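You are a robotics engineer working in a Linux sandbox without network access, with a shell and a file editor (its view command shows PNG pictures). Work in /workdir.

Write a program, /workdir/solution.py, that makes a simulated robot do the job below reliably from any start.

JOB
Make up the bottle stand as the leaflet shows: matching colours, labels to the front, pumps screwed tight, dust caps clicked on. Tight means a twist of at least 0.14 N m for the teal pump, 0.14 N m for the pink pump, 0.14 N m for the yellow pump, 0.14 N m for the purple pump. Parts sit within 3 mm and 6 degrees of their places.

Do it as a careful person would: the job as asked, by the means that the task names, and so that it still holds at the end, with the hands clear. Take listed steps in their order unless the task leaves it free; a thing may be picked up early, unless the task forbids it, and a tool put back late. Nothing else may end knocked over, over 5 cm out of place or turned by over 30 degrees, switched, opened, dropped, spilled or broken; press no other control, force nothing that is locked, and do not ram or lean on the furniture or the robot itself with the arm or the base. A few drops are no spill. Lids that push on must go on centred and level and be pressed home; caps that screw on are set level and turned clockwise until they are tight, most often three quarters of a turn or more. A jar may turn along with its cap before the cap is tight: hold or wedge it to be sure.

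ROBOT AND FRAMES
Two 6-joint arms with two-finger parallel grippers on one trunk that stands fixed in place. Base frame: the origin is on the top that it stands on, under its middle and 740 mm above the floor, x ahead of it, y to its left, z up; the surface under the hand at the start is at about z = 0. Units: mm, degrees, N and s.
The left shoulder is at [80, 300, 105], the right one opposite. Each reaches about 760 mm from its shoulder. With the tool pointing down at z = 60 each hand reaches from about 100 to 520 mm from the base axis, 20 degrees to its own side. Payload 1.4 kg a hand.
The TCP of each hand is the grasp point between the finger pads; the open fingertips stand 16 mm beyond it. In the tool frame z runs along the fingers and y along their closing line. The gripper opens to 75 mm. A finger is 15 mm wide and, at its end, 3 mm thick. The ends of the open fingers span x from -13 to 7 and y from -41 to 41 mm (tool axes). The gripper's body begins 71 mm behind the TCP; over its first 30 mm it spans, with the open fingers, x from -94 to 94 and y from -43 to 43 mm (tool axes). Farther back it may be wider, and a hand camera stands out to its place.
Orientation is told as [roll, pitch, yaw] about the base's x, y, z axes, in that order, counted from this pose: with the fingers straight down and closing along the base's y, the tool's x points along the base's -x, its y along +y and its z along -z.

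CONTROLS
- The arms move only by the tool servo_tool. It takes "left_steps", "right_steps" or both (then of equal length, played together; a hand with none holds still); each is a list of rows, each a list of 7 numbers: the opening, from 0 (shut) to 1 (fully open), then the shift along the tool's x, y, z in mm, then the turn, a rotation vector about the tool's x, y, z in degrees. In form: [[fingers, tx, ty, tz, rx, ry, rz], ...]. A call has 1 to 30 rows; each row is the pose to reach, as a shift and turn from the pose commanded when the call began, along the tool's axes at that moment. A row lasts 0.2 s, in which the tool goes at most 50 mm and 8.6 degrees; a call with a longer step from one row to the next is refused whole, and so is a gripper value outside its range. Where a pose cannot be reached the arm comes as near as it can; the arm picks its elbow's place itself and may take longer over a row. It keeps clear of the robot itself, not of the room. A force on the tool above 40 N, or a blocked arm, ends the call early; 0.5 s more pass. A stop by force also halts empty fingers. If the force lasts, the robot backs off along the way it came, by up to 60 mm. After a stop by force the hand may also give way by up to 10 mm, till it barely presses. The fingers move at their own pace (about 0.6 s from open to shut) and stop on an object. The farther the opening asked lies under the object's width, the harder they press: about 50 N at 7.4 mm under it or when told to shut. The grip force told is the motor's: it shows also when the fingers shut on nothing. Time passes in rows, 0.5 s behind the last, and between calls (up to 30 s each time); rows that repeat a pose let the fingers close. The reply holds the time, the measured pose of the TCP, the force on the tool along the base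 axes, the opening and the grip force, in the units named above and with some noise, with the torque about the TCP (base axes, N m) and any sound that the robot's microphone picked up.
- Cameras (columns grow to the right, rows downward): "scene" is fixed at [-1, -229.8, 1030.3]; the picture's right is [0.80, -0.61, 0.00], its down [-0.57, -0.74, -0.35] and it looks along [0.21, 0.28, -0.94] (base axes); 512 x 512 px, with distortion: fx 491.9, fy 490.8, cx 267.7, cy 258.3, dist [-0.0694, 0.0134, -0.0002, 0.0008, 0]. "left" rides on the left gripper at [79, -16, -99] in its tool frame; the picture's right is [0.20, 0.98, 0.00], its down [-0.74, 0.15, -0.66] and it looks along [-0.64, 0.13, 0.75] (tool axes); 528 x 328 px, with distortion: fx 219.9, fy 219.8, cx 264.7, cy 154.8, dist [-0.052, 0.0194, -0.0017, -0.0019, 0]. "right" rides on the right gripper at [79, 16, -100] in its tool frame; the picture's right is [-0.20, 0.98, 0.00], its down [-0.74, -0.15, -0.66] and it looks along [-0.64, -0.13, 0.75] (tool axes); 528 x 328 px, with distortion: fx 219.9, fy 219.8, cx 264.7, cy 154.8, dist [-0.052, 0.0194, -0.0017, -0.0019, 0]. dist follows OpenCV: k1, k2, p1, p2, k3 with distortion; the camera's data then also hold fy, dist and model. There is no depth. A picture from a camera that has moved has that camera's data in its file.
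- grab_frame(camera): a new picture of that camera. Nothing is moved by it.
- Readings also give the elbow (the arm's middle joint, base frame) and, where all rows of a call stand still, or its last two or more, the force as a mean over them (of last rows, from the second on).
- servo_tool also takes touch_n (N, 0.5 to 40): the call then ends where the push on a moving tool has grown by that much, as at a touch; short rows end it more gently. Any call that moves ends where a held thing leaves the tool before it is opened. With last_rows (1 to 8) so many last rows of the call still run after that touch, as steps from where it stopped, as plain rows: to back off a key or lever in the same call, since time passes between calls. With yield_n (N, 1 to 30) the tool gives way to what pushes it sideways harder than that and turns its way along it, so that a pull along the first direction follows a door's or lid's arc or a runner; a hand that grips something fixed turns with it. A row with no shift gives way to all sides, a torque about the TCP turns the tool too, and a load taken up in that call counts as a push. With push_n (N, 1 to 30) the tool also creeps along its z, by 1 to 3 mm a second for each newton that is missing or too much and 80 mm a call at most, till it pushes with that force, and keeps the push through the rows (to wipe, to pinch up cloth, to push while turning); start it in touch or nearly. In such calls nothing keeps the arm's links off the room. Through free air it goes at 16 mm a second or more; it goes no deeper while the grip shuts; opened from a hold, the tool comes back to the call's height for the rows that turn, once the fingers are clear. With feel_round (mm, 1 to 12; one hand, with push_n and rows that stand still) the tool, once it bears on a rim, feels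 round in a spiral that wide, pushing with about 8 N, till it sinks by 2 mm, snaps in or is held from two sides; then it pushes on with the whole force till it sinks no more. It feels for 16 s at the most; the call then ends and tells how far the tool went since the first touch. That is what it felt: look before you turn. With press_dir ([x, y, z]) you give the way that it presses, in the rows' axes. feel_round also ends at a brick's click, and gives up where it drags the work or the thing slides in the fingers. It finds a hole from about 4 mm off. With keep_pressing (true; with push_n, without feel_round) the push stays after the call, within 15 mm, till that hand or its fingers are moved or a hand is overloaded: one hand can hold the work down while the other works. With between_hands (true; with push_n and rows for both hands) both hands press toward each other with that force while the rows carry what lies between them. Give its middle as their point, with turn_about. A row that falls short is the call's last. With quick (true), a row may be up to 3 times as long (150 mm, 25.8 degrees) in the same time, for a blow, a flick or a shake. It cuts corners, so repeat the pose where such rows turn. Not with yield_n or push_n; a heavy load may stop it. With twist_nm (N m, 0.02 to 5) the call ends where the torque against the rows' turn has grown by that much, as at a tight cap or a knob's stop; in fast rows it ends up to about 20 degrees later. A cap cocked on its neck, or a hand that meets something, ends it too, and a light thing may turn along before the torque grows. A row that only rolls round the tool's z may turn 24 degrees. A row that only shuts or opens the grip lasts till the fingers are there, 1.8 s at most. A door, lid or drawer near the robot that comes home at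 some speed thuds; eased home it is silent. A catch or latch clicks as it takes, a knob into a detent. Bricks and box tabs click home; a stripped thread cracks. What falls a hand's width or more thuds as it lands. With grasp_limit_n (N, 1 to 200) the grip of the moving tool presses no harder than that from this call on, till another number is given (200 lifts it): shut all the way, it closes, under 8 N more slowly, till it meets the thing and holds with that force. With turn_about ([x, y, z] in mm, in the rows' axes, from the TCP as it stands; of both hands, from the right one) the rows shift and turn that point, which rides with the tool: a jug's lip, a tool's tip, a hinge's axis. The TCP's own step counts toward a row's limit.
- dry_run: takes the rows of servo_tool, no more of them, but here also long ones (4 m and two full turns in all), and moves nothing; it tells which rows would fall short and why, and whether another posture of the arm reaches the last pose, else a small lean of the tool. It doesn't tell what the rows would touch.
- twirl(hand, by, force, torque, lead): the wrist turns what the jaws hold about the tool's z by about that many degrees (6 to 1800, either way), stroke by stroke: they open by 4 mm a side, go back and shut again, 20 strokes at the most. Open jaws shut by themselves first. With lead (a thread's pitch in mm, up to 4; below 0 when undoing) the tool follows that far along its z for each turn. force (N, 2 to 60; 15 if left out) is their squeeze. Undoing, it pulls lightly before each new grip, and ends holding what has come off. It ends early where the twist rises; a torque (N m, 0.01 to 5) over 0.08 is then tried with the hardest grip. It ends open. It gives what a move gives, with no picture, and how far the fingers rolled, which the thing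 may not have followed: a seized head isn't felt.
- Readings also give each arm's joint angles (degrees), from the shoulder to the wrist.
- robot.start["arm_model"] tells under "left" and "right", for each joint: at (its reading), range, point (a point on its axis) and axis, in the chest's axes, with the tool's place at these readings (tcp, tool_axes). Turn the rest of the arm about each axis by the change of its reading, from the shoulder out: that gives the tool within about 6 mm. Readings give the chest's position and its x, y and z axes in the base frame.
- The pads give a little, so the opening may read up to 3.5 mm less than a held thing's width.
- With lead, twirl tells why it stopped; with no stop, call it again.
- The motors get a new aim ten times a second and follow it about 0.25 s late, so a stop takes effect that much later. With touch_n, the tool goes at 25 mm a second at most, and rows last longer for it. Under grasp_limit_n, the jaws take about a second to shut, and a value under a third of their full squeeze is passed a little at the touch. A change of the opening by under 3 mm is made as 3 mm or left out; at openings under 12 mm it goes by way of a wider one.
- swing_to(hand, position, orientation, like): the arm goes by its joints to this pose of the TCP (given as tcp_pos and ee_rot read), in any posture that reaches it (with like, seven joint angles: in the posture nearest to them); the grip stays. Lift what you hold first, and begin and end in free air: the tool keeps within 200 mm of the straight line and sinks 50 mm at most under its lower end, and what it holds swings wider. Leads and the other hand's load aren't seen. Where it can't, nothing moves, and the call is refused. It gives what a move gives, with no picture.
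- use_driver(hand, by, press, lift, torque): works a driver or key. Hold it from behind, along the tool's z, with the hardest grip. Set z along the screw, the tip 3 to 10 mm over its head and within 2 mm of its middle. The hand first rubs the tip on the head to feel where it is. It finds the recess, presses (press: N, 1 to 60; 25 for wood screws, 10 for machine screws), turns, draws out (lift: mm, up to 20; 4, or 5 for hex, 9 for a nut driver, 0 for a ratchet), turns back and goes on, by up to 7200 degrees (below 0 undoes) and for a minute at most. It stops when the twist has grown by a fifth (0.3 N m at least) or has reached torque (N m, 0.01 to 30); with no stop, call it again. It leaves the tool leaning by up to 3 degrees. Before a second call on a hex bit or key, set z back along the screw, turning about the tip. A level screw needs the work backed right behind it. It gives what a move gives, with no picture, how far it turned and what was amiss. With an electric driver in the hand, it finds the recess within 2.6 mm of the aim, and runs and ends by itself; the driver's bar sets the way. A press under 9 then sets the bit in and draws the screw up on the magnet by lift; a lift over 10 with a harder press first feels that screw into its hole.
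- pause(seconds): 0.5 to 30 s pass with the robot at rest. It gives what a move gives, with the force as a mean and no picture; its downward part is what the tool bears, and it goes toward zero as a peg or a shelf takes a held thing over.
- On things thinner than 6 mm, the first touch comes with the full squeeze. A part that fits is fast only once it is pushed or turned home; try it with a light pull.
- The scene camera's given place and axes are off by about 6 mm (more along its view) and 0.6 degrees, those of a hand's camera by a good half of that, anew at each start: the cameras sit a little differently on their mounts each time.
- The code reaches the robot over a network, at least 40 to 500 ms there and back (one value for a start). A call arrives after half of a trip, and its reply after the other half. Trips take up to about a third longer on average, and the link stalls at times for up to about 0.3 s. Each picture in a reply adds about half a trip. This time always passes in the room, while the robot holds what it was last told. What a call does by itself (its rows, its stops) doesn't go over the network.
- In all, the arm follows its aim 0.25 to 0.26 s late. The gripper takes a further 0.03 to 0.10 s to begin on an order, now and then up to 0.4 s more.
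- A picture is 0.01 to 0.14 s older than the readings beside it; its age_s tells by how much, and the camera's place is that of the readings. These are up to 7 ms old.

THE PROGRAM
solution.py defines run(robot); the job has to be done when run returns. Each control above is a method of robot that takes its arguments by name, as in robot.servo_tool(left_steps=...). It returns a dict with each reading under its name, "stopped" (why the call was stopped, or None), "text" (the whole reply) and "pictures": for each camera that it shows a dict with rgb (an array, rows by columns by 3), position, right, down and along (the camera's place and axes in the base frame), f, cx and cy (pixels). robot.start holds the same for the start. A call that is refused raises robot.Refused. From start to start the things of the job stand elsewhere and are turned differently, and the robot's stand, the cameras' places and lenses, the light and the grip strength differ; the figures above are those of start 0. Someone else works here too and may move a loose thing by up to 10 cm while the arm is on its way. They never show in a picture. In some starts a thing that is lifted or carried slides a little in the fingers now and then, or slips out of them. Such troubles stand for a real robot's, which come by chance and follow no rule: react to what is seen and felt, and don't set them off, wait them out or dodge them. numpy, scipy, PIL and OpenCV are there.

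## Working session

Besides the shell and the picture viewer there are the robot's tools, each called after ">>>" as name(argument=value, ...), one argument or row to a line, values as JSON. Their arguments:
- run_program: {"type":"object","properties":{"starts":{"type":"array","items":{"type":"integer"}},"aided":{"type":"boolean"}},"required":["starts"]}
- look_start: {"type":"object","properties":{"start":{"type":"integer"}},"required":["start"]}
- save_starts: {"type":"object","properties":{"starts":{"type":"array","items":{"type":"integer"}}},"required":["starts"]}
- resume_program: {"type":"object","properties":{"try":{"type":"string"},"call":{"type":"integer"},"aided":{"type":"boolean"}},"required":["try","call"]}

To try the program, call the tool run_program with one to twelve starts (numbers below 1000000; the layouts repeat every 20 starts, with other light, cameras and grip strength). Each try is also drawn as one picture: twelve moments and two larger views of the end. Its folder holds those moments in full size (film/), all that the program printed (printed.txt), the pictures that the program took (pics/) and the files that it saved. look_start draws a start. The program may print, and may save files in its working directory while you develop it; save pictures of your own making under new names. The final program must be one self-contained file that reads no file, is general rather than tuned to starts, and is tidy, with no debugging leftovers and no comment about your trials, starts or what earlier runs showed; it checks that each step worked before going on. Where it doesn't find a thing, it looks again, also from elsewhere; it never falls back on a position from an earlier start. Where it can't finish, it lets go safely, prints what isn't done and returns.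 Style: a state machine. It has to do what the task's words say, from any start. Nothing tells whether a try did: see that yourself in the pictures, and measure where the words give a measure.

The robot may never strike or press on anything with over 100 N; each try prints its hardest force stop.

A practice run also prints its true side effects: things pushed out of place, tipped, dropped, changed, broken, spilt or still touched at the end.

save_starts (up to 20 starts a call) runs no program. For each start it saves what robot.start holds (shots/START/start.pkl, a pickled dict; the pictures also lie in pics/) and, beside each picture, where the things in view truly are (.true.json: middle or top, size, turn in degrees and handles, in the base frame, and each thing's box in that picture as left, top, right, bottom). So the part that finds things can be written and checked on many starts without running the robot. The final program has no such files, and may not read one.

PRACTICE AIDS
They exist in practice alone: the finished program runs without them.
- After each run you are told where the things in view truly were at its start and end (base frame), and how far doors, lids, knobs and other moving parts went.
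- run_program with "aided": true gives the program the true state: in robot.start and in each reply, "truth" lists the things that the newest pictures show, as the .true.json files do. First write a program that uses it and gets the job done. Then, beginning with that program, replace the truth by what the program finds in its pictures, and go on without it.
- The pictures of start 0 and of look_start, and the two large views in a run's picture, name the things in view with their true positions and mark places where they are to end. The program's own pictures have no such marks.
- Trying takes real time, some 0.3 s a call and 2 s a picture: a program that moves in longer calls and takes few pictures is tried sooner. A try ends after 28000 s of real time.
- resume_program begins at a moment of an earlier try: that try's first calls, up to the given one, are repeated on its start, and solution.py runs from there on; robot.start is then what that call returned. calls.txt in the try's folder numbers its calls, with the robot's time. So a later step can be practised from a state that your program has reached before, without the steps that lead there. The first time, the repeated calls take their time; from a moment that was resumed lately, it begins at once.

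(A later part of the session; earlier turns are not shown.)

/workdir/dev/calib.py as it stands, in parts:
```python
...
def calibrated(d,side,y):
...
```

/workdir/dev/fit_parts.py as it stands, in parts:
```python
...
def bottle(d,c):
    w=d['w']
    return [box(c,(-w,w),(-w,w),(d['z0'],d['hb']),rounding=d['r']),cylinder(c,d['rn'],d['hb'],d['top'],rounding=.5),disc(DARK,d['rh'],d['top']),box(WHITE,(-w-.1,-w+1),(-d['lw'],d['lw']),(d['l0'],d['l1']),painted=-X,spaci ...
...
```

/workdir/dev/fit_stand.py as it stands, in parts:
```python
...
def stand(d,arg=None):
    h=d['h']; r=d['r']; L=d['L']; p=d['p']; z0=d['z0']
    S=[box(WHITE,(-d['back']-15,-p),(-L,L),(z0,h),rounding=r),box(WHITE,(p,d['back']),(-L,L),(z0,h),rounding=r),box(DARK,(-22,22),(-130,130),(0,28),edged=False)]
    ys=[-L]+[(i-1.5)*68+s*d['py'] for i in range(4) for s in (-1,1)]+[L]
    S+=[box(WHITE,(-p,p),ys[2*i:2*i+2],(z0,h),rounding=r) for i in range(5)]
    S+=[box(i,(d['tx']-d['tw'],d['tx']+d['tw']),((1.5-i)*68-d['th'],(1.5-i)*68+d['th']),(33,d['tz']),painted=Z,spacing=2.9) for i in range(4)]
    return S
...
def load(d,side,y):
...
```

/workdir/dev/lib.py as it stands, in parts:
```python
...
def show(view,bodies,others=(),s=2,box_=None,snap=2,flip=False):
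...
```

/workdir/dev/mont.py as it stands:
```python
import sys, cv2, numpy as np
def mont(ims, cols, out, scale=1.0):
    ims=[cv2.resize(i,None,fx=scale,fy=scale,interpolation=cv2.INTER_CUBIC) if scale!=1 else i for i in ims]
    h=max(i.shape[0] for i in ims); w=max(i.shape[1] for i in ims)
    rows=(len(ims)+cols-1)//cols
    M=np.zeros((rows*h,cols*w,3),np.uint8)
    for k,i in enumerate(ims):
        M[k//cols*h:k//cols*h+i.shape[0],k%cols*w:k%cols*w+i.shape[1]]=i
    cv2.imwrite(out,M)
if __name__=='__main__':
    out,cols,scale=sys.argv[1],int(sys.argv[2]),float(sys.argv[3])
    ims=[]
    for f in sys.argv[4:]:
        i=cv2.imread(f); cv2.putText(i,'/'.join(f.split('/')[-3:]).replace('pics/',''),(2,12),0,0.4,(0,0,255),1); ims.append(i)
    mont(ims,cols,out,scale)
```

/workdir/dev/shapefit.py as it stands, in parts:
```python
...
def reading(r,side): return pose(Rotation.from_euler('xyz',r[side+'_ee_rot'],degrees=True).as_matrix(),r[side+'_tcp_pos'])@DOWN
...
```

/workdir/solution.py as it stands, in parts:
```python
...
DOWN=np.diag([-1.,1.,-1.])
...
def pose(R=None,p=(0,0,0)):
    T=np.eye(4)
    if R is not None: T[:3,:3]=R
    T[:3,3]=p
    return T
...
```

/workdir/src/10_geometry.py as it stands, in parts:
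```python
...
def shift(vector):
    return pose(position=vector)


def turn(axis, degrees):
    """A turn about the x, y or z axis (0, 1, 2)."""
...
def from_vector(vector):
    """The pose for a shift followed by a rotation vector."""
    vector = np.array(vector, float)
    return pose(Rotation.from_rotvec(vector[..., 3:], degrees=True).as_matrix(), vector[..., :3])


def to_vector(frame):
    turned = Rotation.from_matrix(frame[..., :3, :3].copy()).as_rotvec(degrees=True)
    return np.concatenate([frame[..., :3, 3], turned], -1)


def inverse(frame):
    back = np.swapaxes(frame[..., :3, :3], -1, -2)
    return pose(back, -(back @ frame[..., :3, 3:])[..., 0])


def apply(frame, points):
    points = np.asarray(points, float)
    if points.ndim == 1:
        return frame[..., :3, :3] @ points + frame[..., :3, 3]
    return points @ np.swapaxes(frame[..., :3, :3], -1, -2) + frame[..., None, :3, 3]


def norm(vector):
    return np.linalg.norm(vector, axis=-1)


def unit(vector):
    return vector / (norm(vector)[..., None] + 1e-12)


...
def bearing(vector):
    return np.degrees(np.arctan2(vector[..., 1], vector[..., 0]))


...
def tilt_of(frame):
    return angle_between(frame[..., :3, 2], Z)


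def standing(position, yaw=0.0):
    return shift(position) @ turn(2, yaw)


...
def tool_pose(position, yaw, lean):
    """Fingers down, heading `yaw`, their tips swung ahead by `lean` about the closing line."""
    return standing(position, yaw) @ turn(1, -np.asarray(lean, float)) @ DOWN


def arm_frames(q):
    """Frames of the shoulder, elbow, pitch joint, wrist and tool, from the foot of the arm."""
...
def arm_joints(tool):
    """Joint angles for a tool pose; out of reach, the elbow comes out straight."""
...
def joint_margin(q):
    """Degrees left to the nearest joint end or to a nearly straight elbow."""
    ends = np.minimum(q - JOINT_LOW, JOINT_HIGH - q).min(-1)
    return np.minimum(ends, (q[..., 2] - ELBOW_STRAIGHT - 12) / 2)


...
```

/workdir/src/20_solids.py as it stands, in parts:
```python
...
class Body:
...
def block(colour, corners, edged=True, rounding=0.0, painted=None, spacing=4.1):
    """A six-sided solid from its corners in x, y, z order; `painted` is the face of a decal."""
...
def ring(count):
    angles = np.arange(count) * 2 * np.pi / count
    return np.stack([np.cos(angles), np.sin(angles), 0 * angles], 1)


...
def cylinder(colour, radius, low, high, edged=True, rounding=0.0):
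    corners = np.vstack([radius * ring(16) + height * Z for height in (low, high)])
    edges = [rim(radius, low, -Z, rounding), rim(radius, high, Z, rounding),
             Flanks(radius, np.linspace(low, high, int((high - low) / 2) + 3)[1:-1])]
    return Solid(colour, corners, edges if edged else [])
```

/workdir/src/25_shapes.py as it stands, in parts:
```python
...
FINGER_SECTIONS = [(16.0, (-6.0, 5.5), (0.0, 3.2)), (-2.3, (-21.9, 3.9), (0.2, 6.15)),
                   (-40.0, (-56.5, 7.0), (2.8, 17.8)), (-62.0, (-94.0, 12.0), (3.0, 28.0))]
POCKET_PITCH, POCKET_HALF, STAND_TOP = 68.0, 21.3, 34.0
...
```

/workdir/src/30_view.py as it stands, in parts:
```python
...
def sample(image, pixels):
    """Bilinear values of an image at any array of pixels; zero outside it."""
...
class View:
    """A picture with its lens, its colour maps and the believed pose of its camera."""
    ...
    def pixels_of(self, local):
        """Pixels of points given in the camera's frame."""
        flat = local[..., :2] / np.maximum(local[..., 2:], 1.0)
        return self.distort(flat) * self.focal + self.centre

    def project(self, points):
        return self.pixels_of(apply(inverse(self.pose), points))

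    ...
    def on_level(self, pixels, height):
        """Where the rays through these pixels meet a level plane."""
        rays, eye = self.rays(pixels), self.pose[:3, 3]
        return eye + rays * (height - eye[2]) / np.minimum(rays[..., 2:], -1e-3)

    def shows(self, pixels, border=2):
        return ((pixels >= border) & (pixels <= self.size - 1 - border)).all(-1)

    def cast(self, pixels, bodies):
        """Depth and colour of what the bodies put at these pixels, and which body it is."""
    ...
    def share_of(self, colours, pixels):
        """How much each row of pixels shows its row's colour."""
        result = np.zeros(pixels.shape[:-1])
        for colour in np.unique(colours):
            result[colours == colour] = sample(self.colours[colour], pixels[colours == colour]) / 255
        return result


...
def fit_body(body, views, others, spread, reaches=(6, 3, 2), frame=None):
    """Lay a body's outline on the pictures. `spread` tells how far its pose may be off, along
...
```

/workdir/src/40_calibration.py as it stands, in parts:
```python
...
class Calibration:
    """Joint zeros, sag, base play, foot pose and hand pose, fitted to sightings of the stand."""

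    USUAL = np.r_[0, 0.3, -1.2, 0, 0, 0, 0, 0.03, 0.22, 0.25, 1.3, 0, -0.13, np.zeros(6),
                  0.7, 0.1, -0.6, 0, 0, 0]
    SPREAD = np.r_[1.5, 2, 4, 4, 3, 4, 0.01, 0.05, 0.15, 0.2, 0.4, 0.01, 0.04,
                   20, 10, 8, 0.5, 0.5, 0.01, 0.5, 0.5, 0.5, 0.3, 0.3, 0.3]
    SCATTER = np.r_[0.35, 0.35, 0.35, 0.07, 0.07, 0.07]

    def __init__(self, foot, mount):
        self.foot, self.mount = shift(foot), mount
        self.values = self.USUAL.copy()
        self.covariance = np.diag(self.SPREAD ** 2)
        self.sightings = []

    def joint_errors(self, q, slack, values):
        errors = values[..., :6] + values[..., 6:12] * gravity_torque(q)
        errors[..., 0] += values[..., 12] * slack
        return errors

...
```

```bash
cd /workdir/dev; cat > t5.py <<'E'
from fit_stand import *
start,log=pickle.load(open('/workdir/runs/004_start20/log.pkl','rb'))
side='left'; G0=None
for k,sd,G,r in log:
    if k=='go' and sd==side and 70<r['time_s']<101.5:
        if G0 is None: G0=G
        print(to_vector(inverse(G0)@G),to_vector(inverse(G)@reading(r,side)))
print(start['arm_model']['left']['point'][0],start['chest position'])
E
python t5.py
```

```text
[0. 0. 0. 0. 0. 0.] [3.62 0.17 0.96 0.21 0.13 0.6 ]
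[ 1.95 -0.36  1.65 -0.26  0.56 -0.  ] [ 0.77 -0.15 -0.06  0.43 -0.24  0.4 ]
[ 3.91 -0.72  3.28 -0.53  1.12 -0.  ] [ 0.24 -0.19  0.28  0.11 -0.11 -0.01]
[ 5.87 -1.06  4.88 -0.8   1.68 -0.  ] [-1.63  0.27 -1.28  0.38 -0.67 -0.01]
[ 7.84 -1.39  6.45 -1.07  2.24  0.  ] [-1.14  0.46 -1.11  0.37 -0.52  0.06]
[ 9.82 -1.7   8.   -1.35  2.79  0.01] [-2.06  0.47 -1.28  0.47 -0.68  0.15]
[11.8  -2.01  9.53 -1.63  3.34  0.02] [-1.73  0.35 -1.33  0.22 -0.73 -0.07]
[ 9.82 -1.7   8.   -1.35  2.79  0.01] [ 0.1   0.13  0.3   0.04 -0.18 -0.06]
[ 7.84 -1.39  6.45 -1.07  2.24  0.  ] [ 1.9   0.13  1.73 -0.26  0.37 -0.15]
[ 5.87 -1.06  4.88 -0.8   1.68 -0.  ] [ 2.22 -0.31  2.92 -0.38  0.53  0.16]
[ 3.91 -0.72  3.28 -0.53  1.12 -0.  ] [ 2.33 -0.65  3.25 -0.47  0.69  0.07]
[ 1.95 -0.36  1.65 -0.26  0.56 -0.  ] [ 1.73  0.49  3.2  -0.67  0.75 -0.12]
[0. 0. 0. 0. 0. 0.] [ 1.24  0.13  1.67 -0.21  0.41  0.  ]
[-1.94  0.38 -1.68  0.26 -0.56  0.01] [ 2.46 -0.16  2.66 -0.39  0.77 -0.09]
[-3.88  0.76 -3.38  0.51 -1.13  0.01] [ 2.84  0.39  2.78 -0.47  0.74 -0.18]
[-5.8   1.16 -5.1   0.76 -1.7   0.02] [ 2.58  0.43  2.37 -0.38  0.51  0.04]
[-7.72  1.58 -6.86  1.01 -2.27  0.04] [ 2.6  -0.15  2.89 -0.52  0.78  0.04]
[-9.63  2.   -8.63  1.25 -2.84  0.05] [ 2.62 -0.46  2.48 -0.71  0.75 -0.13]
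[-11.53   2.43 -10.44   1.49  -3.41   0.07] [ 2.49  0.21  2.7  -0.1   0.83  0.07]
[0. 0. 0. 0. 0. 0.] [-2.71  0.88 -2.23  0.14 -0.89 -0.14]
[ 0.97 -0.18  0.83 -0.13  0.28 -0.  ] [-1.92  0.7  -1.69  0.19 -0.87 -0.06]
[ 1.95 -0.36  1.65 -0.26  0.56 -0.  ] [-1.46 -0.15 -1.55  0.17 -0.65  0.12]
[ 2.93 -0.54  2.47 -0.39  0.84 -0.  ] [-1.62 -0.05 -1.42  0.22 -0.62  0.21]
[ 1.95 -0.36  1.65 -0.26  0.56 -0.  ] [ 0.07  0.89 -0.67  0.15 -0.05  0.  ]
[ 0.97 -0.18  0.83 -0.13  0.28 -0.  ] [ 0.89 -0.16  0.52 -0.06  0.23  0.1 ]
[0. 0. 0. 0. 0. 0.] [ 0.66  0.05  1.08 -0.11  0.31  0.01]
[-0.97  0.19 -0.83  0.13 -0.28  0.  ] [ 1.54  0.21  1.81 -0.27  0.59 -0.09]
[60.0, 300.0, -40.9] [0.1, 0.2, 105.1]
```

```bash
cd /workdir && cat >> src/25_shapes.py <<'E'
BOTTLE_HEIGHT, PUMP_HEIGHT, TUBE_LENGTH, CAP_HEIGHT, HOLDER_TOP = 86.0, 47.0, 62.0, 33.2, 76.0


def bottle_solids(colour):
    """A bottle about the middle of its foot; the label faces -x."""
    mouth = cylinder(DARK, 6.1, BOTTLE_HEIGHT - 1, BOTTLE_HEIGHT + 0.1)
    mouth.edges = [rim(6.1, BOTTLE_HEIGHT, Z, painted=True)]
    return [box(colour, (-20, 20), (-20, 20), (0.3, 70.7), rounding=3.0),
            cylinder(colour, 10.2, 70.7, BOTTLE_HEIGHT, rounding=0.5), mouth,
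            box(WHITE, (-20.1, -19), (-16.15, 16.15), (28.1, 65.1), painted=-X, spacing=3.3)]


def pump_solids(colour):
    """A pump about the lower end of its collar."""
    return [cylinder(colour, 13.7, 0, 17.8, rounding=0.5),
            cylinder(colour, 11.8, 17.8, 24, rounding=0.5),
            cylinder(colour, 7, 24, 28, edged=False),
            cylinder(WHITE, 8.2, 32.4, PUMP_HEIGHT, rounding=1.0)]


def cap_solids(colour):
    """A dust cap about the middle of its open end."""
    return [cylinder(colour, 13.7, 0.5, CAP_HEIGHT)]


def holder_solids():
    """The pump holder: a board on two legs with feet."""
    solids = [box(WOOD, (-115.4, 115.4), (-25.2, 25.2), (66, HOLDER_TOP), rounding=1.0)]
    for end in (-110.3, 110.3):
        solids += [box(WOOD, (end - 5, end + 5), (-25.2, 25.2), (6, 66), rounding=1.0),
                   box(WOOD, (end - 10.6, end + 10.6), (-45, 45), (0, 6), rounding=1.0)]
    return solids


E
cat > src/50_arm.py <<'E'
# ---------------------------------------------------------------------------
# One arm
# ---------------------------------------------------------------------------

FULL_OPENING = 75.0
STICTION = 0.25             # degrees by which a joint comes to rest short of its command


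class Arm:
    """Keeps an arm's readings and its commanded joints, and turns joint paths into rows."""

    def __init__(self, robot, side):
        self.robot, self.side = robot, side
        foot = np.r_[robot.start["arm_model"][side]["point"][0][:2], 0]
        self.foot = shift(foot)
        self.q, self.slack, self.grip = np.zeros(6), 0.0, FULL_OPENING
        self.take(robot.start)
        self.command = self.q
        camera = View(robot.start["pictures"][side]).pose
        self.calibration = Calibration(foot, inverse(self.as_read(self.q)) @ camera)

    def take(self, reply):
        def read(name):
            return np.array(reply[f"{self.side}_{name}"], float)

        turned = Rotation.from_euler("xyz", read("ee_rot"), degrees=True).as_matrix()
        q = arm_joints(inverse(self.foot) @ pose(turned, read("tcp_pos")) @ DOWN)
        self.slack = float(np.clip(self.slack + (q[0] - self.q[0]) / 0.15, -1, 1))
        self.q, self.opening = q, float(read("opening"))
        self.force, self.torque = read("ft_force"), read("torque")
        self.reply = reply

    def as_read(self, q):
        return self.foot @ arm_frames(q)[-1]

    @property
    def tool(self):
        return self.calibration.tool(self.q, self.slack)

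    def drive(self, waypoints, pace=1.0, **options):
        """Command the joints through the waypoints; tells why the robot stopped early, if it did."""
        path = [self.command]
        for waypoint in waypoints:
            poses = self.as_read(np.linspace(path[-1], waypoint, 11))
            strides = 10 * to_vector(inverse(poses[:-1]) @ poses[1:])
            count = max(norm(strides[:, :3]).max() / 42, norm(strides[:, 3:]).max() / 7.8) / pace
            path += list(np.linspace(path[-1], waypoint, int(count) + 2)[1:])
        for first in range(1, len(path), 30):
            part = np.array(path[first:first + 30])
            steps = to_vector(inverse(self.as_read(self.command)) @ self.as_read(part))
            rows = [[self.grip / FULL_OPENING, *step] for step in steps.tolist()]
            self.take(self.robot.servo_tool(**{f"{self.side}_steps": rows}, **options))
            self.command = self.q if self.reply["stopped"] else part[-1]
            if self.reply["stopped"]:
                return self.reply["stopped"]
        return None


E
cat > dev/build.sh <<'E'
#!/bin/bash
# build.sh [experiment.py]: without an argument, the real program
cd /workdir
if [ -n "$1" ]; then cat src/[0-8]*.py dev/pre.py "$@" > solution.py; else cat src/*.py > solution.py; fi
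python -c "import ast;ast.parse(open('/workdir/solution.py').read())"
E
chmod +x dev/build.sh
cat > dev/pre.py <<'E'
import pickle, time
np.set_printoptions(precision=2,suppress=True,linewidth=200)
E
cat > dev/e4.py <<'E'
def run(robot):
    A=Arm(robot,'left'); rng=np.random.default_rng(0)
    J=lambda T: arm_joints(inverse(A.foot)@T)
    A.drive([J(tool_pose([380,300,170],0,10))])
    out={}
    def err(q): 
        e=to_vector(inverse(A.as_read(q))@A.as_read(A.q)); return [norm(e[:2]),abs(e[2]),norm(e[3:])]
    for k in range(8):
        T=tool_pose([rng.uniform(280,350),rng.uniform(50,350),140],rng.uniform(-60,30),rng.uniform(0,20)); q=J(T)
        far=J(tool_pose([rng.uniform(250,330),rng.uniform(100,350),180],rng.uniform(-60,30),20))
        for mode in ('int','ff','ffint','dither','dither2'):
            A.drive([far]); E=[]
            if mode=='int':
                A.drive([q]); E.append(err(q))
                for i in range(4): A.drive([A.command+q-A.q]); E.append(err(q))
            if mode=='ff':
                for i in range(5): A.drive([q+np.clip(3*(q-A.q),-.3,.3)]); E.append(err(q))
            if mode=='ffint':
                A.drive([q+np.clip(3*(q-A.q),-.25,.25)]); E.append(err(q))
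                for i in range(4):
                    e=q-A.q; s=np.sign(e); lead=np.where(abs(e)>.05,s*np.maximum(s*(A.command-A.q),.15),A.command-A.q); A.drive([q+lead]); E.append(err(q))
            if mode.startswith('dither'):
                c=q; d=np.array([1,1,-1,1,1,1.])
                for i in range(5):
                    am=[.9,-.7,.55,-.45,.35,-.3,.25,-.2,.1,0] if mode=='dither' else [.6,.6,-.45,-.45,.3,.3,-.2,-.2,.1,0]
                    A.drive([c]+[c+a*d for a in am]); E.append(err(q)); c=c+.7*(q-A.q)
            if mode in('int','ffint'):
                q2=J(shift([0,0,-8])@T); lead=A.command-A.q if mode=='int' else np.clip(A.command-A.q+4*(q2-A.q),-.27,.27)
                A.drive(np.linspace(A.q,q2,4)[1:]+lead); E.append(err(q2))
            out.setdefault(mode,[]).append(E)
    for m,E in out.items(): print(m); print(np.sqrt(np.mean(np.square(E),0)).T)
E
dev/build.sh dev/e4.py
```

```text
(no output)
```

>>> run_program(
  starts=[0,5],
  aided=true,
)

```text
start 0: the program ran to its end; ended at 466 s after 257 calls; force stops 0; side effects: none; picture: runs/005_start0/film.png
truly, at the start (base frame, mm): teal refill bottle middle [330.0, 377.0, 43.0], turned -25.0 degrees; pink refill bottle middle [256.0, 238.0, 43.0], turned -88.0 degrees; yellow refill bottle middle [190.0, 383.0, 43.0], turned -96.0 degrees; purple refill bottle middle [363.0, 287.0, 43.0], turned 54.0 degrees; teal pump middle [334.0, -226.0, 69.0], turned -90.0 degrees; pink pump middle [224.0, -226.0, 69.0], turned -90.0 degrees; dust cap middle [170.0, -368.0, 17.0], turned 100.0 degrees; yellow pump middle [389.0, -226.0, 69.0], turned -90.0 degrees; dust cap middle [430.0, -325.0, 17.0], turned -112.0 degrees; purple pump middle [279.0, -226.0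, 69.0], turned -90.0 degrees; dust cap middle [269.0, -408.0, 17.0], turned -108.0 degrees; pump holder middle [306.0, -226.0, 38.0], turned 0.0 degrees; bottle stand middle [312.0, 50.0, 17.0], turned -90.0 degrees; bottle stand leaflet middle [607.0, -12.0, 133.0], turned -97.0 degrees
truly, at the end (base frame, mm): teal refill bottle middle [330.0, 377.0, 43.0], turned -25.0 degrees; pink refill bottle middle [256.0, 238.0, 43.0], turned -88.0 degrees; yellow refill bottle middle [190.0, 383.0, 43.0], turned -96.0 degrees; purple refill bottle middle [363.0, 287.0, 43.0], turned 54.0 degrees; teal pump middle [334.0, -226.0, 69.0], turned -90.0 degrees; pink pump middle [224.0, -226.0, 69.0], turned -90.0 degrees; dust cap middle [170.0, -368.0, 17.0], turned 100.0 degrees; yellow pump middle [389.0, -226.0, 69.0], turned -90.0 degrees; dust cap middle [430.0, -325.0, 17.0], turned -112.0 degrees; purple pump middle [279.0, -226.0, 69.0], turned -90.0 degrees; dust cap middle [269.0, -408.0, 17.0], turned -108.0 degrees; pump holder middle [306.0, -226.0, 38.0], turned 0.0 degrees; bottle stand middle [312.0, 50.0, 17.0], turned -90.0 degrees; bottle stand leaflet middle [607.0, -12.0, 133.0], turned -97.0 degrees
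int
[[2.01 1.26 1.29 0.67 1.18 0.82]
 [1.23 0.44 0.58 0.51 0.73 1.3 ]
 [0.44 0.23 0.22 0.32 0.27 0.33]]
ff
[[1.92 0.92 0.9  1.28 0.92]
 [0.91 0.55 0.37 0.52 0.44]
 [0.53 0.26 0.26 0.32 0.32]]
ffint
[[1.09 1.48 1.06 0.92 0.92 1.22]
 [1.01 0.9  0.93 0.8  0.7  0.67]
 [0.37 0.35 0.27 0.26 0.22 0.28]]
dither
[[0.85 0.64 0.93 0.64 0.57]
 [0.7  0.44 0.37 0.47 0.41]
 [0.19 0.18 0.14 0.17 0.15]]
dither2
[[0.81 0.81 0.63 0.62 0.9 ]
 [0.69 0.26 0.49 0.54 0.62]
 [0.23 0.25 0.25 0.17 0.26]]

start 5: the program ran to its end; ended at 512 s after 257 calls; force stops 0; side effects: none; picture: runs/005_start5/film.png
truly, at the start (base frame, mm): teal refill bottle middle [473.0, 283.0, 43.0], turned -60.0 degrees; pink refill bottle middle [215.0, 223.0, 43.0], turned -140.0 degrees; yellow refill bottle middle [302.0, 238.0, 43.0], turned -105.0 degrees; purple refill bottle middle [443.0, 112.0, 43.0], turned -121.0 degrees; teal pump middle [301.0, -210.0, 69.0], turned -91.0 degrees; dust cap middle [238.0, -324.0, 17.0], turned -35.0 degrees; pink pump middle [192.0, -208.0, 69.0], turned -91.0 degrees; yellow pump middle [356.0, -211.0, 69.0], turned -91.0 degrees; dust cap middle [385.0, -342.0, 17.0], turned -112.0 degrees; purple pump middle [247.0, -209.0, 69.0], turned -91.0 degrees; dust cap middle [301.0, -401.0, 17.0], turned -100.0 degrees; pump holder middle [274.0, -210.0, 38.0], turned -1.0 degrees; bottle stand middle [312.0, 0.0, 17.0], turned -90.0 degrees; bottle stand leaflet middle [594.0, 6.0, 133.0], turned -91.0 degrees
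truly, at the end (base frame, mm): teal refill bottle middle [473.0, 283.0, 43.0], turned -60.0 degrees; pink refill bottle middle [215.0, 223.0, 43.0], turned -140.0 degrees; yellow refill bottle middle [302.0, 238.0, 43.0], turned -105.0 degrees; purple refill bottle middle [443.0, 112.0, 43.0], turned -121.0 degrees; teal pump middle [301.0, -210.0, 69.0], turned -91.0 degrees; dust cap middle [238.0, -324.0, 17.0], turned -35.0 degrees; pink pump middle [192.0, -208.0, 69.0], turned -91.0 degrees; yellow pump middle [356.0, -211.0, 69.0], turned -91.0 degrees; dust cap middle [385.0, -342.0, 17.0], turned -112.0 degrees; purple pump middle [247.0, -209.0, 69.0], turned -91.0 degrees; dust cap middle [301.0, -401.0, 17.0], turned -100.0 degrees; pump holder middle [274.0, -210.0, 38.0], turned -1.0 degrees; bottle stand middle [312.0, 0.0, 17.0], turned -90.0 degrees; bottle stand leaflet middle [594.0, 6.0, 133.0], turned -91.0 degrees
int
[[2.14 0.78 1.2  0.97 0.84 0.8 ]
 [1.03 0.88 0.45 0.71 0.51 1.24]
 [0.48 0.36 0.27 0.26 0.27 0.3 ]]
ff
[[1.41 0.83 0.94 0.71 1.  ]
 [0.87 0.46 0.55 0.55 0.38]
 [0.24 0.23 0.3  0.24 0.28]]
ffint
[[1.61 0.78 1.08 1.08 0.92 1.07]
 [0.7  0.74 0.7  1.01 0.82 0.68]
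 [0.24 0.29 0.44 0.37 0.28 0.25]]
dither
[[0.91 0.74 0.8  0.61 0.59]
 [0.32 0.54 0.5  0.32 0.43]
 [0.16 0.19 0.18 0.18 0.17]]
dither2
[[0.54 0.67 0.99 0.9  0.83]
 [0.51 0.32 0.59 0.51 0.56]
 [0.2  0.15 0.18 0.18 0.18]]
```

```bash
cd /workdir/dev && cat > t6.py <<'E'
from lib import *
TR={}
for s in range(20):
    T=[]
    for f in sorted(glob.glob(f'/workdir/shots/{s}/pics/*.true.json')):
        for t in json.load(open(f))['things']:
            if not any(t['name']==u['name'] and t['centre']==u['centre'] for u in T): T.append(t)
    TR[s]=T; L=[t for t in T if 'leaflet' in t['name']][0]; P=standing(L['centre'][:2]+[0],L['yaw']+90)
    near=sorted((round(-96-apply(inverse(P),t['centre'])[0]),t['name'][-6:]) for t in T if 'stand' not in t['name'] and abs(apply(inverse(P),t['centre'])[1])<260)[0]
    st=pickle.load(open(f'/workdir/shots/{s}/start.pkl','rb'))
    print(s,len(T),L['centre'][:2],L['yaw']+90,near,apply(P,[[-96,210,0],[-96,-210,0]])[:,:2].round().ravel(),st['right_tcp_pos'],st['right_ee_rot'],np.round(st['pictures']['scene']['position']))
pickle.dump(TR,open('/workdir/tmp/truth.pkl','wb'))
E
python t6.py; python - <<'E'
import sys; sys.path.insert(0,'/workdir/dev')
from calib import *
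L=calibrated('003_start5','left',0); R=calibrated('003_start5','right',0)
def leaf(): return [block(WHITE,[[x+(135 if z else 0),y,z] for x in (-96,-93) for y in (-210,210) for z in (0,265)]),block(WHITE,[[x+(-57 if z else 0),y,z] for x in (93,96) for y in (-210,210) for z in (0,265)])]
B=Body(leaf(),standing([594,6,0],-1))
sc=[View(pickle.load(open(f'/workdir/shots/{s}/start.pkl','rb'))['pictures']['scene']) for s in (5,)]
mont([show(v,[B],s=1,flip=True,snap=0) for v in (L[2],L[9],L[20],R[3],R[12],R[20])],3,'/workdir/tmp/a.png')
E
```

```text
0 14 [607.0, -12.0] -7.0 (94, 'w pump') [ 537.  208.  486. -209.] [397.8, -296.8, 122.3] [0.2, 1.2, 0.2] [  -1. -230. 1030.]
1 14 [626.0, 104.0] 0.0 (79, 'bottle') [ 530.  314.  530. -106.] [396.4, -296.9, 122.1] [0.2, 1.6, -0.1] [ -68.  -52. 1006.]
2 15 [601.0, 307.0] 17.0 (140, 'bottle') [448. 480. 571.  78.] [393.0, -297.1, 124.1] [0.2, 2.1, -0.1] [ -10.  239. 1038.]
3 15 [550.0, -86.0] 1.0 (48, 'bottle') [ 450.  122.  458. -298.] [397.5, -296.8, 126.3] [0.2, 1.3, 0.0] [  28.   -6. 1075.]
4 15 [522.0, -35.0] 4.0 (46, 'bottle') [ 412.  168.  441. -251.] [197.2, -525.2, 120.9] [-0.3, -0.2, -0.1] [ -20.   25. 1050.]
5 14 [594.0, 6.0] -1.0 (57, 'bottle') [ 502.  218.  494. -202.] [396.6, -297.1, 122.1] [0.2, 1.4, -0.2] [ -49.  147. 1014.]
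6 14 [605.0, 86.0] -9.0 (192, 'bottle') [ 543.  308.  477. -106.] [385.6, -220.7, 123.4] [0.0, 1.6, 0.0] [ -31.   25. 1010.]
7 14 [612.0, 167.0] -7.0 (75, 'w pump') [542. 387. 491. -30.] [397.1, -296.9, 122.1] [0.2, 1.4, 0.0] [-132. -530.  651.]
8 14 [547.0, -23.0] 4.0 (51, 'bottle') [ 437.  180.  466. -239.] [396.7, -296.5, 122.9] [0.3, 1.2, 0.0] [-762. 1196.  466.]
9 15 [626.0, 315.0] 6.0 (159, 'bottle') [509. 514. 552.  96.] [396.7, -296.5, 121.7] [0.2, 1.5, -0.1] [  16.  291. 1125.]
10 15 [588.0, 193.0] -3.0 (73, 'bottle') [503. 408. 481. -12.] [398.2, -296.6, 121.9] [0.3, 1.1, 0.1] [-437. 1174. 1199.]
11 15 [559.0, -213.0] 4.0 (90, 'st cap') [ 449.  -10.  478. -429.] [397.4, -296.5, 125.2] [0.2, 0.8, 0.0] [-291. -862.  423.]
12 15 [602.0, -7.0] -4.0 (93, 'w pump') [ 521.  209.  492. -210.] [386.9, -220.8, 123.5] [0.1, 1.2, 0.0] [-78. -30. 998.]
13 15 [620.0, -284.0] 7.0 (47, 'bottle') [ 499.  -87.  550. -504.] [394.7, -296.7, 123.7] [0.2, 1.9, -0.2] [ -62. -408. 1152.]
14 14 [607.0, 129.0] -7.0 (175, 'bottle') [537. 349. 486. -68.] [397.4, -296.9, 121.9] [0.2, 1.3, 0.0] [-122. -385.  886.]
15 14 [571.0, -31.0] 11.0 (144, 'w pump') [ 437.  157.  517. -255.] [392.7, -296.9, 124.6] [0.1, 2.0, -0.3] [  26. -188. 1084.]
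16 15 [605.0, -57.0] 13.0 (78, 'bottle') [ 464.  126.  559. -283.] [398.2, -296.5, 124.1] [0.2, 0.8, 0.0] [   80. -1000.   385.]
17 14 [620.0, -50.0] 11.0 (197, 'w pump') [ 486.  138.  566. -274.] [397.4, -296.7, 126.1] [0.2, 0.6, -0.3] [ -206. -1419.  1148.]Traceback (most recent call last):
  File "/workdir/dev/t6.py", line 8, in <module>
    TR[s]=T; L=[t for t in T if 'leaflet' in t['name']][0]; P=standing(L['centre'][:2]+[0],L['yaw']+90)
               ~~~~~~~~~~~~~~~~~~~~~~~~~~~~~~~~~~~~~~~~^^^
IndexError: list index out of range
```

View /workdir/tmp/a.png

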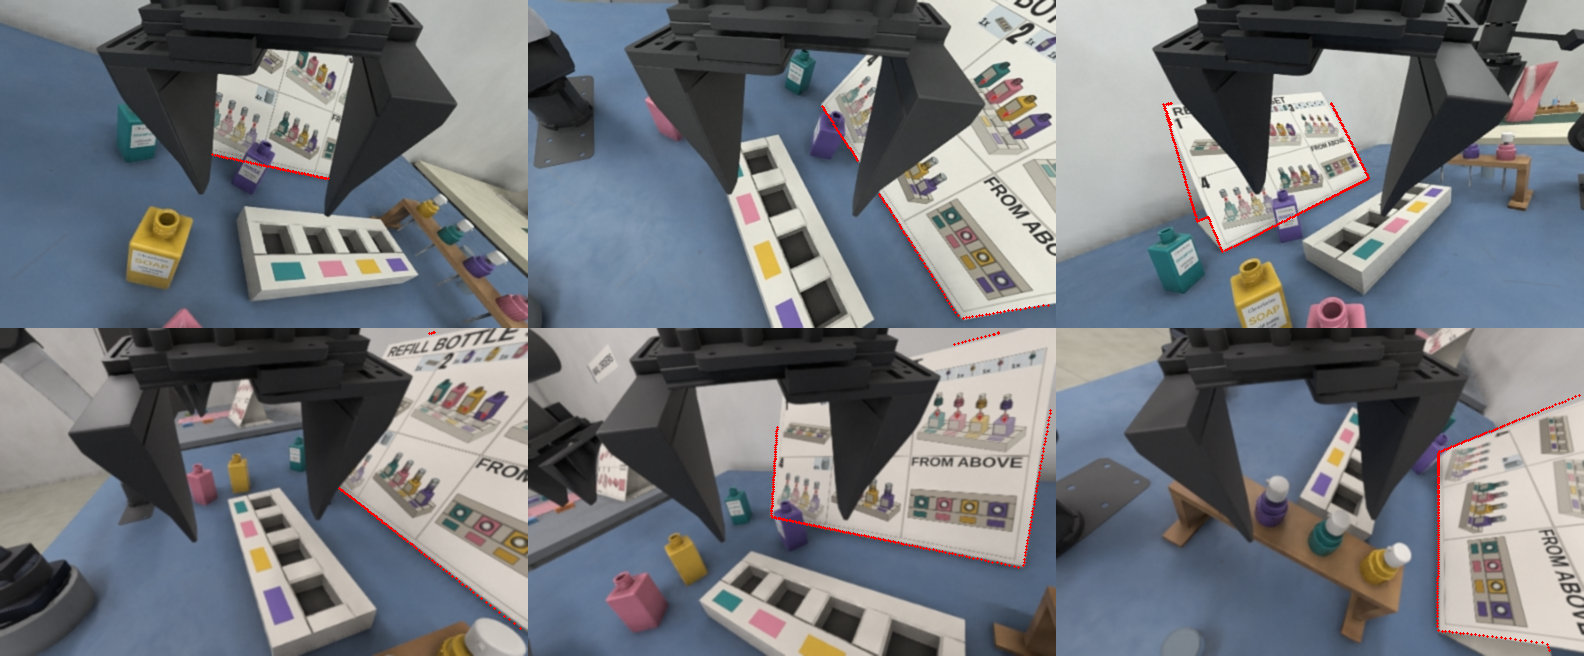

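```bash
cd /workdir && cat >> src/25_shapes.py <<'E'
def leaflet_solids():
    """The leaflet on its easel, about the middle of its front lower edge; it leans toward +x."""
    corners = [[xs[end], y, z] for end in (0, 1) for y in (-210, 210)
               for z, xs in ((0, (0, 150)), (265, (140, 150)))]
    return [block(WHITE, corners, painted=unit(np.array([-265.0, 0, 140])), spacing=9.0)]


E
cat > src/35_things.py <<'E'
# ---------------------------------------------------------------------------
# The things of the job, and finding them
# ---------------------------------------------------------------------------

OWN = -1                    # stands for a thing's own colour


@dataclass(eq=False)
class Kind:
    """What things of one sort share. `probes` are points with the colour that they show when
    the thing is there; `rests` are the poses in which it can be at rest over the origin."""
    name: str
    probes: list
    rests: list
    fallen: list = ()
    width: float = 0.0
    grip_height: float = 0.0
    squeeze: float = 0.0
    round: bool = False


def lying(radius, middle, rolls=(0,)):
    return [standing(radius * Z, yaw) @ turn(1, 90) @ standing(-middle * Z, roll)
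            for yaw in range(0, 360, 30) for roll in rolls]


BOTTLE = Kind("bottle", [(z * Z, OWN) for z in (8, 20, 68)],
              [turn(2, yaw) for yaw in (0, 30, 60)], lying(20, 38),
              width=40.0, grip_height=57.0, squeeze=30.0)
PUMP = Kind("pump", [(4 * Z, OWN), (16 * Z, OWN), (40 * Z, WHITE)],
            [shift(HOLDER_TOP * Z)], lying(13.7, 10),
            width=27.0, grip_height=20.0, squeeze=25.0, round=True)
CAP = Kind("dust cap", [(z * Z, OWN) for z in (8, 16, 28)] + [(p, TABLE) for p in 28 * ring(3)],
           [np.eye(4)], lying(13.7, 16.5),
           width=27.0, grip_height=24.0, squeeze=15.0, round=True)
HOLDER = Kind("pump holder", [((x, y, 72), OWN) for x in (-108, -55, 0, 55, 108) for y in (-20, 20)],
              [turn(2, yaw) for yaw in range(-90, 90, 5)])
LEAFLET = Kind("leaflet", [((x, y, 0), colour) for y in range(-200, 201, 50)
                           for x, colour in ((-12, TABLE), (12, OWN))],
               [turn(2, yaw) for yaw in range(-60, 61, 3)])


@dataclass(eq=False)
class Thing(Body):
    kind: Kind = None
    colour: int = WHITE

    @property
    def name(self):
        return f"{SET_COLOURS.get(self.colour, '')} {self.kind.name}".strip()

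    def at(self, where):
        return Thing(self.solids, where, self.kind, self.colour)


def agreement(thing, views, others):
    """How well the thing's colour fills its outline and no more (0 to 1), and how much of the
    thing the views take in (about 1 for each clear view from near by)."""
    overlap = evidence = 0.0
    corners = np.vstack([solid.corners for solid in thing.solids])
    lattice = np.mgrid[-0.2:1.2:26j, -0.2:1.2:26j].reshape(2, -1).T
    for view in views:
        local = apply(inverse(view.pose) @ thing.pose, corners)
        outline = view.pixels_of(local)
        pixels = outline.min(0) + lattice * np.ptp(outline, axis=0)
        pixels = pixels[view.shows(pixels)]
        if local[:, 2].min() < 20 or not len(pixels):
            continue
        _, colour, owner = view.cast(pixels, [thing, *others, *view.robot_parts])
        seen = sample(view.colours[thing.colour], pixels) / 255
        due = (owner == 0) & (colour == thing.colour)
        weight = (owner == 0).sum() / 250 * min(1, 250 / norm(local).mean()) ** 2
        overlap += weight * seen[due].sum() / (due.sum() + seen[(owner <= 0) & ~due].sum() + 1)
        evidence += weight
    return overlap / (evidence + 0.02), evidence


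class Votes:
    """Maps over the table of the colours that the views see through points at given heights."""

    CELL = 4.0
    GRID = np.moveaxis(np.mgrid[0:680:CELL, -760:760:CELL], 0, -1)

    def __init__(self, views):
        self.views, self.levels = views, {}

    def level(self, height):
        if height not in self.levels:
            points = np.dstack([self.GRID, np.full(self.GRID.shape[:2], height)]).reshape(-1, 3)
            sums = np.zeros((TABLE + 1, len(points)), np.float32)
            for view in self.views:
                local = apply(inverse(view.pose), points)
                pixels = view.pixels_of(local)
                shown = np.flatnonzero(view.shows(pixels) & (local[:, 2] > 20))
                weight = (250 / np.clip(norm(local[shown]) * 220 / view.focal[0], 250, None)) ** 2
                for colour, mask in view.colours.items():
                    sums[colour, shown] += weight * sample(mask, pixels[shown]) / 255
            sums[DARK] *= 0.2
            total = sums.sum(0) - np.minimum(sums[WHITE], sums[GREY])
            self.levels[height] = (sums / (total + 0.3)).reshape((-1,) + self.GRID.shape[:2])
        return self.levels[height]

    def score(self, thing, rest):
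        """For each cell, how well the votes suit the thing at rest there."""
        total = 0
        for point, colour in thing.kind.probes:
            point, colour = apply(rest, point), thing.colour if colour == OWN else colour
            shares = self.level(round(point[2]))
            cells = (self.GRID + point[:2] - self.GRID[0, 0]) / self.CELL
            total += sample(shares[colour] - shares[TABLE] * (colour != TABLE), cells[..., ::-1])
        return cv2.GaussianBlur(total / len(thing.kind.probes), (0, 0), 1.2)

    def places(self, thing, rests, others, count):
        """For each of the likeliest free places, the rests moved there, the likeliest first."""
        scores = np.array([self.score(thing, rest) for rest in rests])
        best = scores.max(0)
        inside = np.dstack([self.GRID, 0 * best]) + apply(rests[0], thing.kind.probes[1][0])
        for other in others:
            local = apply(inverse(other.pose), inside)
            for solid in other.solids:
                best[solid.distance(local) < 4] = 0
        for _ in range(count):
            cell = np.unravel_index(best.argmax(), best.shape)
            if best[cell] > 0.12:
                order = np.argsort(-scores[(slice(None), *cell)])
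                yield [shift([*self.GRID[cell], 0]) @ rests[index] for index in order]
                best[norm(self.GRID - self.GRID[cell]) < 25] = 0


def nearest_views(thing, views, count=6):
    """The views that show the thing's place from nearest."""
    middle = apply(thing.pose, thing.solids[0].centre)

    def distance(view):
        pixel = view.project(middle[None])
        hidden = not view.shows(pixel)[0] or view.cast(pixel, view.robot_parts)[2][0] >= 0
        return norm(view.pose[:3, 3] - middle) + 1000 * hidden

    return sorted(views, key=distance)[:count]


def with_label_found(bottle, views, others):
    """The bottle turned by as many quarters as puts its label where the pictures have it."""
    turned = [bottle.at(bottle.pose @ turn(2, 90 * quarter)) for quarter in range(4)]
    return max(turned, key=lambda guess: round(agreement(guess, views, others)[0], 3))


def search(thing, rests, votes, others):
    """The pose in which the views show the thing best, or None."""
    best, best_score = None, 0.45
    for guesses in votes.places(thing, rests, others, 3):
        views = nearest_views(thing.at(guesses[0]), votes.views)
        for guess in guesses[:4]:
            fit = fit_body(thing.at(guess), views, others, (6, 6, 0, 0, 0, 15), (8, 5, 3, 3),
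                           shift(apply(guess, thing.solids[0].centre)))
            found = thing.at(fit.pose)
            if thing.kind is BOTTLE:
                found = with_label_found(found, views, others)
            score = fit.support + 0.3 if thing.kind is LEAFLET else agreement(found, views, others)[0]
            if score > best_score:
                best, best_score = found.pose, score
        if best_score > 0.7:
            break
    return best


def stand_guesses(view):
    """Stand poses that would explain two colour patches of the picture as two of its tabs."""
    eye, tabs = view.pose[:3, 3], []
    for colour in SET_COLOURS:
        _, _, stats, centres = cv2.connectedComponentsWithStats(np.uint8(view.colours[colour] > 127))
        largest = [index for index in np.argsort(-stats[:, 4])[1:9] if stats[index, 4] > 8]
        tabs += [(colour, point) for point in view.on_level(centres[largest], STAND_TOP)]
    for (first, a), (second, b) in itertools.combinations(tabs, 2):
        scale = (second - first) * POCKET_PITCH / (norm(a - b) + 1e-6)
        if 0.6 < scale < 1.6:
            yield (standing(eye + scale * (a - eye), bearing(a - b) - 90)
                   @ shift([42, (first - 1.5) * POCKET_PITCH, -STAND_TOP]))


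def stand_likeness(view, poses):
    """For each pose, how much of the stand's pattern of tabs on white the picture shows there."""
    tabs = [((x, (1.5 - colour) * POCKET_PITCH + y, STAND_TOP), colour)
            for colour in SET_COLOURS for x in (-47, -37) for y in (-13, 0, 13)]
    white = [((x, y * POCKET_PITCH * 0.97, STAND_TOP), WHITE) for x in (-42, 0, 34) for y in range(-2, 3)]
    table = [((x, y * POCKET_PITCH, 17), TABLE) for x in (-100, 85) for y in range(-2, 3)]
    points, colours = (np.array(column) for column in zip(*tabs, *white, *table))
    return view.share_of(colours, np.swapaxes(view.project(apply(poses, points)), 0, 1)).mean(0)


def spot_stand(view, stand, others):
    """Find the stand anywhere in one picture, whose camera pose may be well off."""
    guesses = np.array(list(stand_guesses(view)))
    if not len(guesses):
        return None
    guess = guesses[stand_likeness(view, guesses).argmax()]
    moved = [Body(other.solids, guess @ inverse(stand.pose) @ other.pose) for other in others]
    rough = fit_body(Body(stand.solids, guess), [view], moved, (20, 20, 20, 6, 6, 6), (8, 6, 4, 3))
    fit = fit_body(Body(stand.solids, rough.pose), [view], moved, (20, 20, 20, 5, 5, 5), (2, 2), view.pose)
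    sound = fit.support > 0.65 and fit.matched > 150 and tilt_of(fit.pose) < 14
    return fit if sound and stand_likeness(view, fit.pose[None])[0] > 0.55 else None


E
cat > src/55_clearance.py <<'E'
# ---------------------------------------------------------------------------
# Clearance and paths
# ---------------------------------------------------------------------------

TRAVEL_CLEARANCE = 22.0


def hand_spheres(opening, mount):
    """Spheres (x, y, z, radius) in the tool frame that cover the fingers, the palm and the camera."""
    levels = [-section[0] for section in FINGER_SECTIONS]
    sizes = np.array([[*xs, *ys] for _, xs, ys in FINGER_SECTIONS])
    spheres = [(x, y, -85, 22) for x in (-74, -42, -10) for y in (-28, 0, 28)]
    for z in (14.3, 9, 3, -5, -14, -25, -38, -54):
        back, front, inner, outer = (np.interp(-z, levels, size) for size in sizes.T)
        radius = (outer - inner) / 2
        spheres += [(x, side * (opening / 2 + inner + radius), z, radius) for side in (1, -1)
                    for x in np.linspace(back + radius, front - radius, 3 if z > 0 else 4)]
    spheres += [(*apply(mount, (x, y, -11)), 18) for x in (-12, 12) for y in (-10, 10)]
    spheres += [(-44, 0, -130, 42), (15, 0, -125, 20), (50, 0, -125, 20)]
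    return np.array(spheres, float)


def load_spheres(thing):
    """Spheres in a part's own frame that cover it."""
    if thing.kind is BOTTLE:
        return np.array([(x, y, z, 6) for x in (-15, 0, 15) for y in (-15, 0, 15)
                         for z in (6, 25, 45, 65)] + [(0, 0, 78, 11)], float)
    if thing.kind is PUMP:
        return np.array([(0, 0, z, 2) for z in np.linspace(2 - TUBE_LENGTH, 0, 8)]
                        + [(0, 0, 13.7, 13.7), (0, 0, 38, 10)])
    return np.array([(0, 0, 13.7, 13.7), (0, 0, 20, 13.7)])


def placed(frame, spheres):
    centres = apply(frame, spheres[:, :3])
    return np.concatenate([centres, np.broadcast_to(spheres[:, 3:], centres.shape[:-1] + (1,))], -1)


def link_spheres(arm, q):
    """Spheres that cover the arm from the shoulder to the wrist."""
    shoulder, elbow, pitch, _, _ = arm_frames(q)
    links = [(shoulder, [(*UPPER_ARM * share, 50) for share in (0.25, 0.5, 0.75, 1)]),
             (elbow, [(-60, 0, z, 42) for z in (60, 120, 180)]),
             (pitch, [(0, 0, 0, 50), (0, 0, -WRIST_LINK, 42), (55, 0, -WRIST_LINK, 42)])]
    return np.concatenate([placed(arm.foot @ frame, np.array(spheres, float))
                           for frame, spheres in links], -2)


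class Room:
    """What one arm, with a given opening and load, has to keep clear of."""

    MAST = [cylinder(DARK, 60, 0, 900, edged=False)]
    FOOT = [cylinder(DARK, 52, 0, 150, edged=False), box(DARK, (-38, 38), (-100, 100), (0, 6), edged=False)]

    def __init__(self, arm, other, bodies, opening, load=None, hold=None):
        self.arm = arm
        self.spheres = hand_spheres(opening, arm.calibration.mount)
        if load is not None:
            self.spheres = np.vstack([self.spheres, placed(hold, load_spheres(load))])
        self.bodies = [*bodies, Body(self.MAST, np.eye(4)), Body(self.FOOT, other.calibration.base)]
        self.other = np.vstack([link_spheres(other, other.q), placed(other.tool, np.array(
            [(-10, 0, -15, 55), (-44, 0, -85, 75), (70, 0, -110, 55)], float))])

    @staticmethod
    def gap(spheres, bodies):
        nearest = np.full(spheres.shape[:-2], 100.0)
        for body in bodies:
            local = apply(inverse(body.pose), spheres[..., :3])
            for solid in body.solids:
                near = norm(local - solid.centre) < solid.radius + spheres[..., 3] + 30
                gaps = np.full(near.shape, 100.0)
                gaps[near] = solid.distance(local[near]) - spheres[near][:, 3]
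                nearest = np.minimum(nearest, gaps.min(-1))
        return nearest

    def clearance(self, q):
        """The least gap to anything, for each row of joints."""
        hand = placed(self.arm.calibration.tool(q), self.spheres)
        whole = np.concatenate([hand, link_spheres(self.arm, q)], -2)
        to_other = norm(whole[..., None, :3] - self.other[:, :3]) - whole[..., 3:] - self.other[:, 3]
        return np.min([self.gap(whole, self.bodies), to_other.min((-1, -2)) - 15,
                       self.gap(hand, [Body(self.FOOT, self.arm.calibration.base)]),
                       (whole[..., 2] - whole[..., 3]).min(-1)], 0)

    def length(self, a, b):
        return norm((a - b) * [5, 5, 5, 4, 3, 2])

    def passable(self, a, b):
        """Whether a straight joint move stays clear; it may leave and reach narrow places."""
        length = self.length(a, b)
        shares = np.linspace(0, 1, int(length / 14) + 2)
        gaps = self.clearance(a + shares[:, None] * (b - a))
        needed = np.minimum(gaps[0] + 0.08 * length * shares, gaps[-1] + 0.08 * length * (1 - shares))
        return (gaps >= np.minimum(needed, TRAVEL_CLEARANCE) - 4).all()

    def stopovers(self, q):
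        """Clear poses above and behind the one given, the nearest first."""
        tool, foot = self.arm.calibration.tool(q), self.arm.foot[:3, 3]
        heading = turn(2, bearing(tool[:3, 3] - foot))
        poses = [shift(tool[:3, 3] + apply(heading, (-back, aside, up))) @ heading @ turn(1, -lean)
                 @ inverse(heading) @ pose(tool[:3, :3])
                 for up in (0, 25, 55, 90, 130) for back in (-50, 0, 50, 110)
                 for aside in (-50, 0, 50) for lean in (0, 12, 25)]
        joints = self.arm.calibration.joints(np.array(poses))
        joints = joints[joint_margin(joints) > 0]
        joints = joints[self.clearance(joints) > TRAVEL_CLEARANCE]
        order = np.argsort(self.length(joints, q))
        return [q, *joints[order[np.unique(np.linspace(0, len(order) - 1, min(len(order), 14)).astype(int))]]]

    def route(self, start, goal):
        """Waypoints of a clear way, or None."""
        if self.passable(start, goal):
            return [goal]
        outs = [q for q in self.stopovers(start) if self.passable(start, q)]
        ins = [q for q in self.stopovers(goal) if self.passable(q, goal)]
        ways = sorted(itertools.product(outs, ins), key=lambda way: self.length(
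            np.array([start, *way]), np.array([*way, goal])).sum())
        return next(([a, b, goal] for a, b in ways if self.passable(a, b)), None)


E
python - <<'E'
s=open('/workdir/src/40_calibration.py').read()
s=s.replace('''    def joint_errors(''','''    @property
    def base(self):
        return self.foot @ from_vector(self.values[13:19])

    def joint_errors(''')
s=s.replace("20, 10, 8, 0.5, 0.5, 0.01,","25, 25, 6, 0.5, 0.5, 2,")
open('/workdir/src/40_calibration.py','w').write(s)
s=open('/workdir/src/50_arm.py').read()
s=s.rstrip()+'''

    def slide(self, goal, step=8.0, **options):
        """Move the tool along a straight line to a pose, by `step` mm a row."""
        start = self.calibration.tool(self.command)
        way = to_vector(inverse(start) @ goal)
        shares = np.linspace(0, 1, int(max(norm(way[:3]), 3 * norm(way[3:])) / step) + 2)[1:]
        return self.drive(self.calibration.joints(start @ from_vector(shares[:, None] * way)), **options)

    def settle(self, goal, point=(0, 0, 0), tolerance=0.8, tries=5):
        """Bring a point of the tool to its place in a pose. A fading wobble shakes the joints
        out of their friction, and what error is left goes into the next command."""
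        for _ in range(tries):
            centre = self.calibration.joints(goal) + self.trim
            self.drive([centre + size * np.array([1, 1, -1, 1, 1, 1]) for size in WOBBLE])
            self.trim = self.trim + 0.6 * (self.calibration.joints(goal) - self.q).clip(-3, 3)
            error = norm((apply(self.tool, point) - apply(goal, point)) * [1, 1, 0.5])
            if error < tolerance:
                break
        return error

    def set_grip(self, opening, **options):
        self.grip = opening
        self.drive([self.command] * 4, **options)


'''
s=s.replace("STICTION = 0.25             # degrees by which a joint comes to rest short of its command","WOBBLE = (0, 0.7, -0.6, 0.5, -0.42, 0.35, -0.3, 0.25, -0.2, 0.1, 0)       # degrees")
s=s.replace("        self.command = self.q\n        camera","        self.command, self.trim = self.q, np.zeros(6)\n        camera")
open('/workdir/src/50_arm.py','w').write(s)
E
```

```text
(no output)
```

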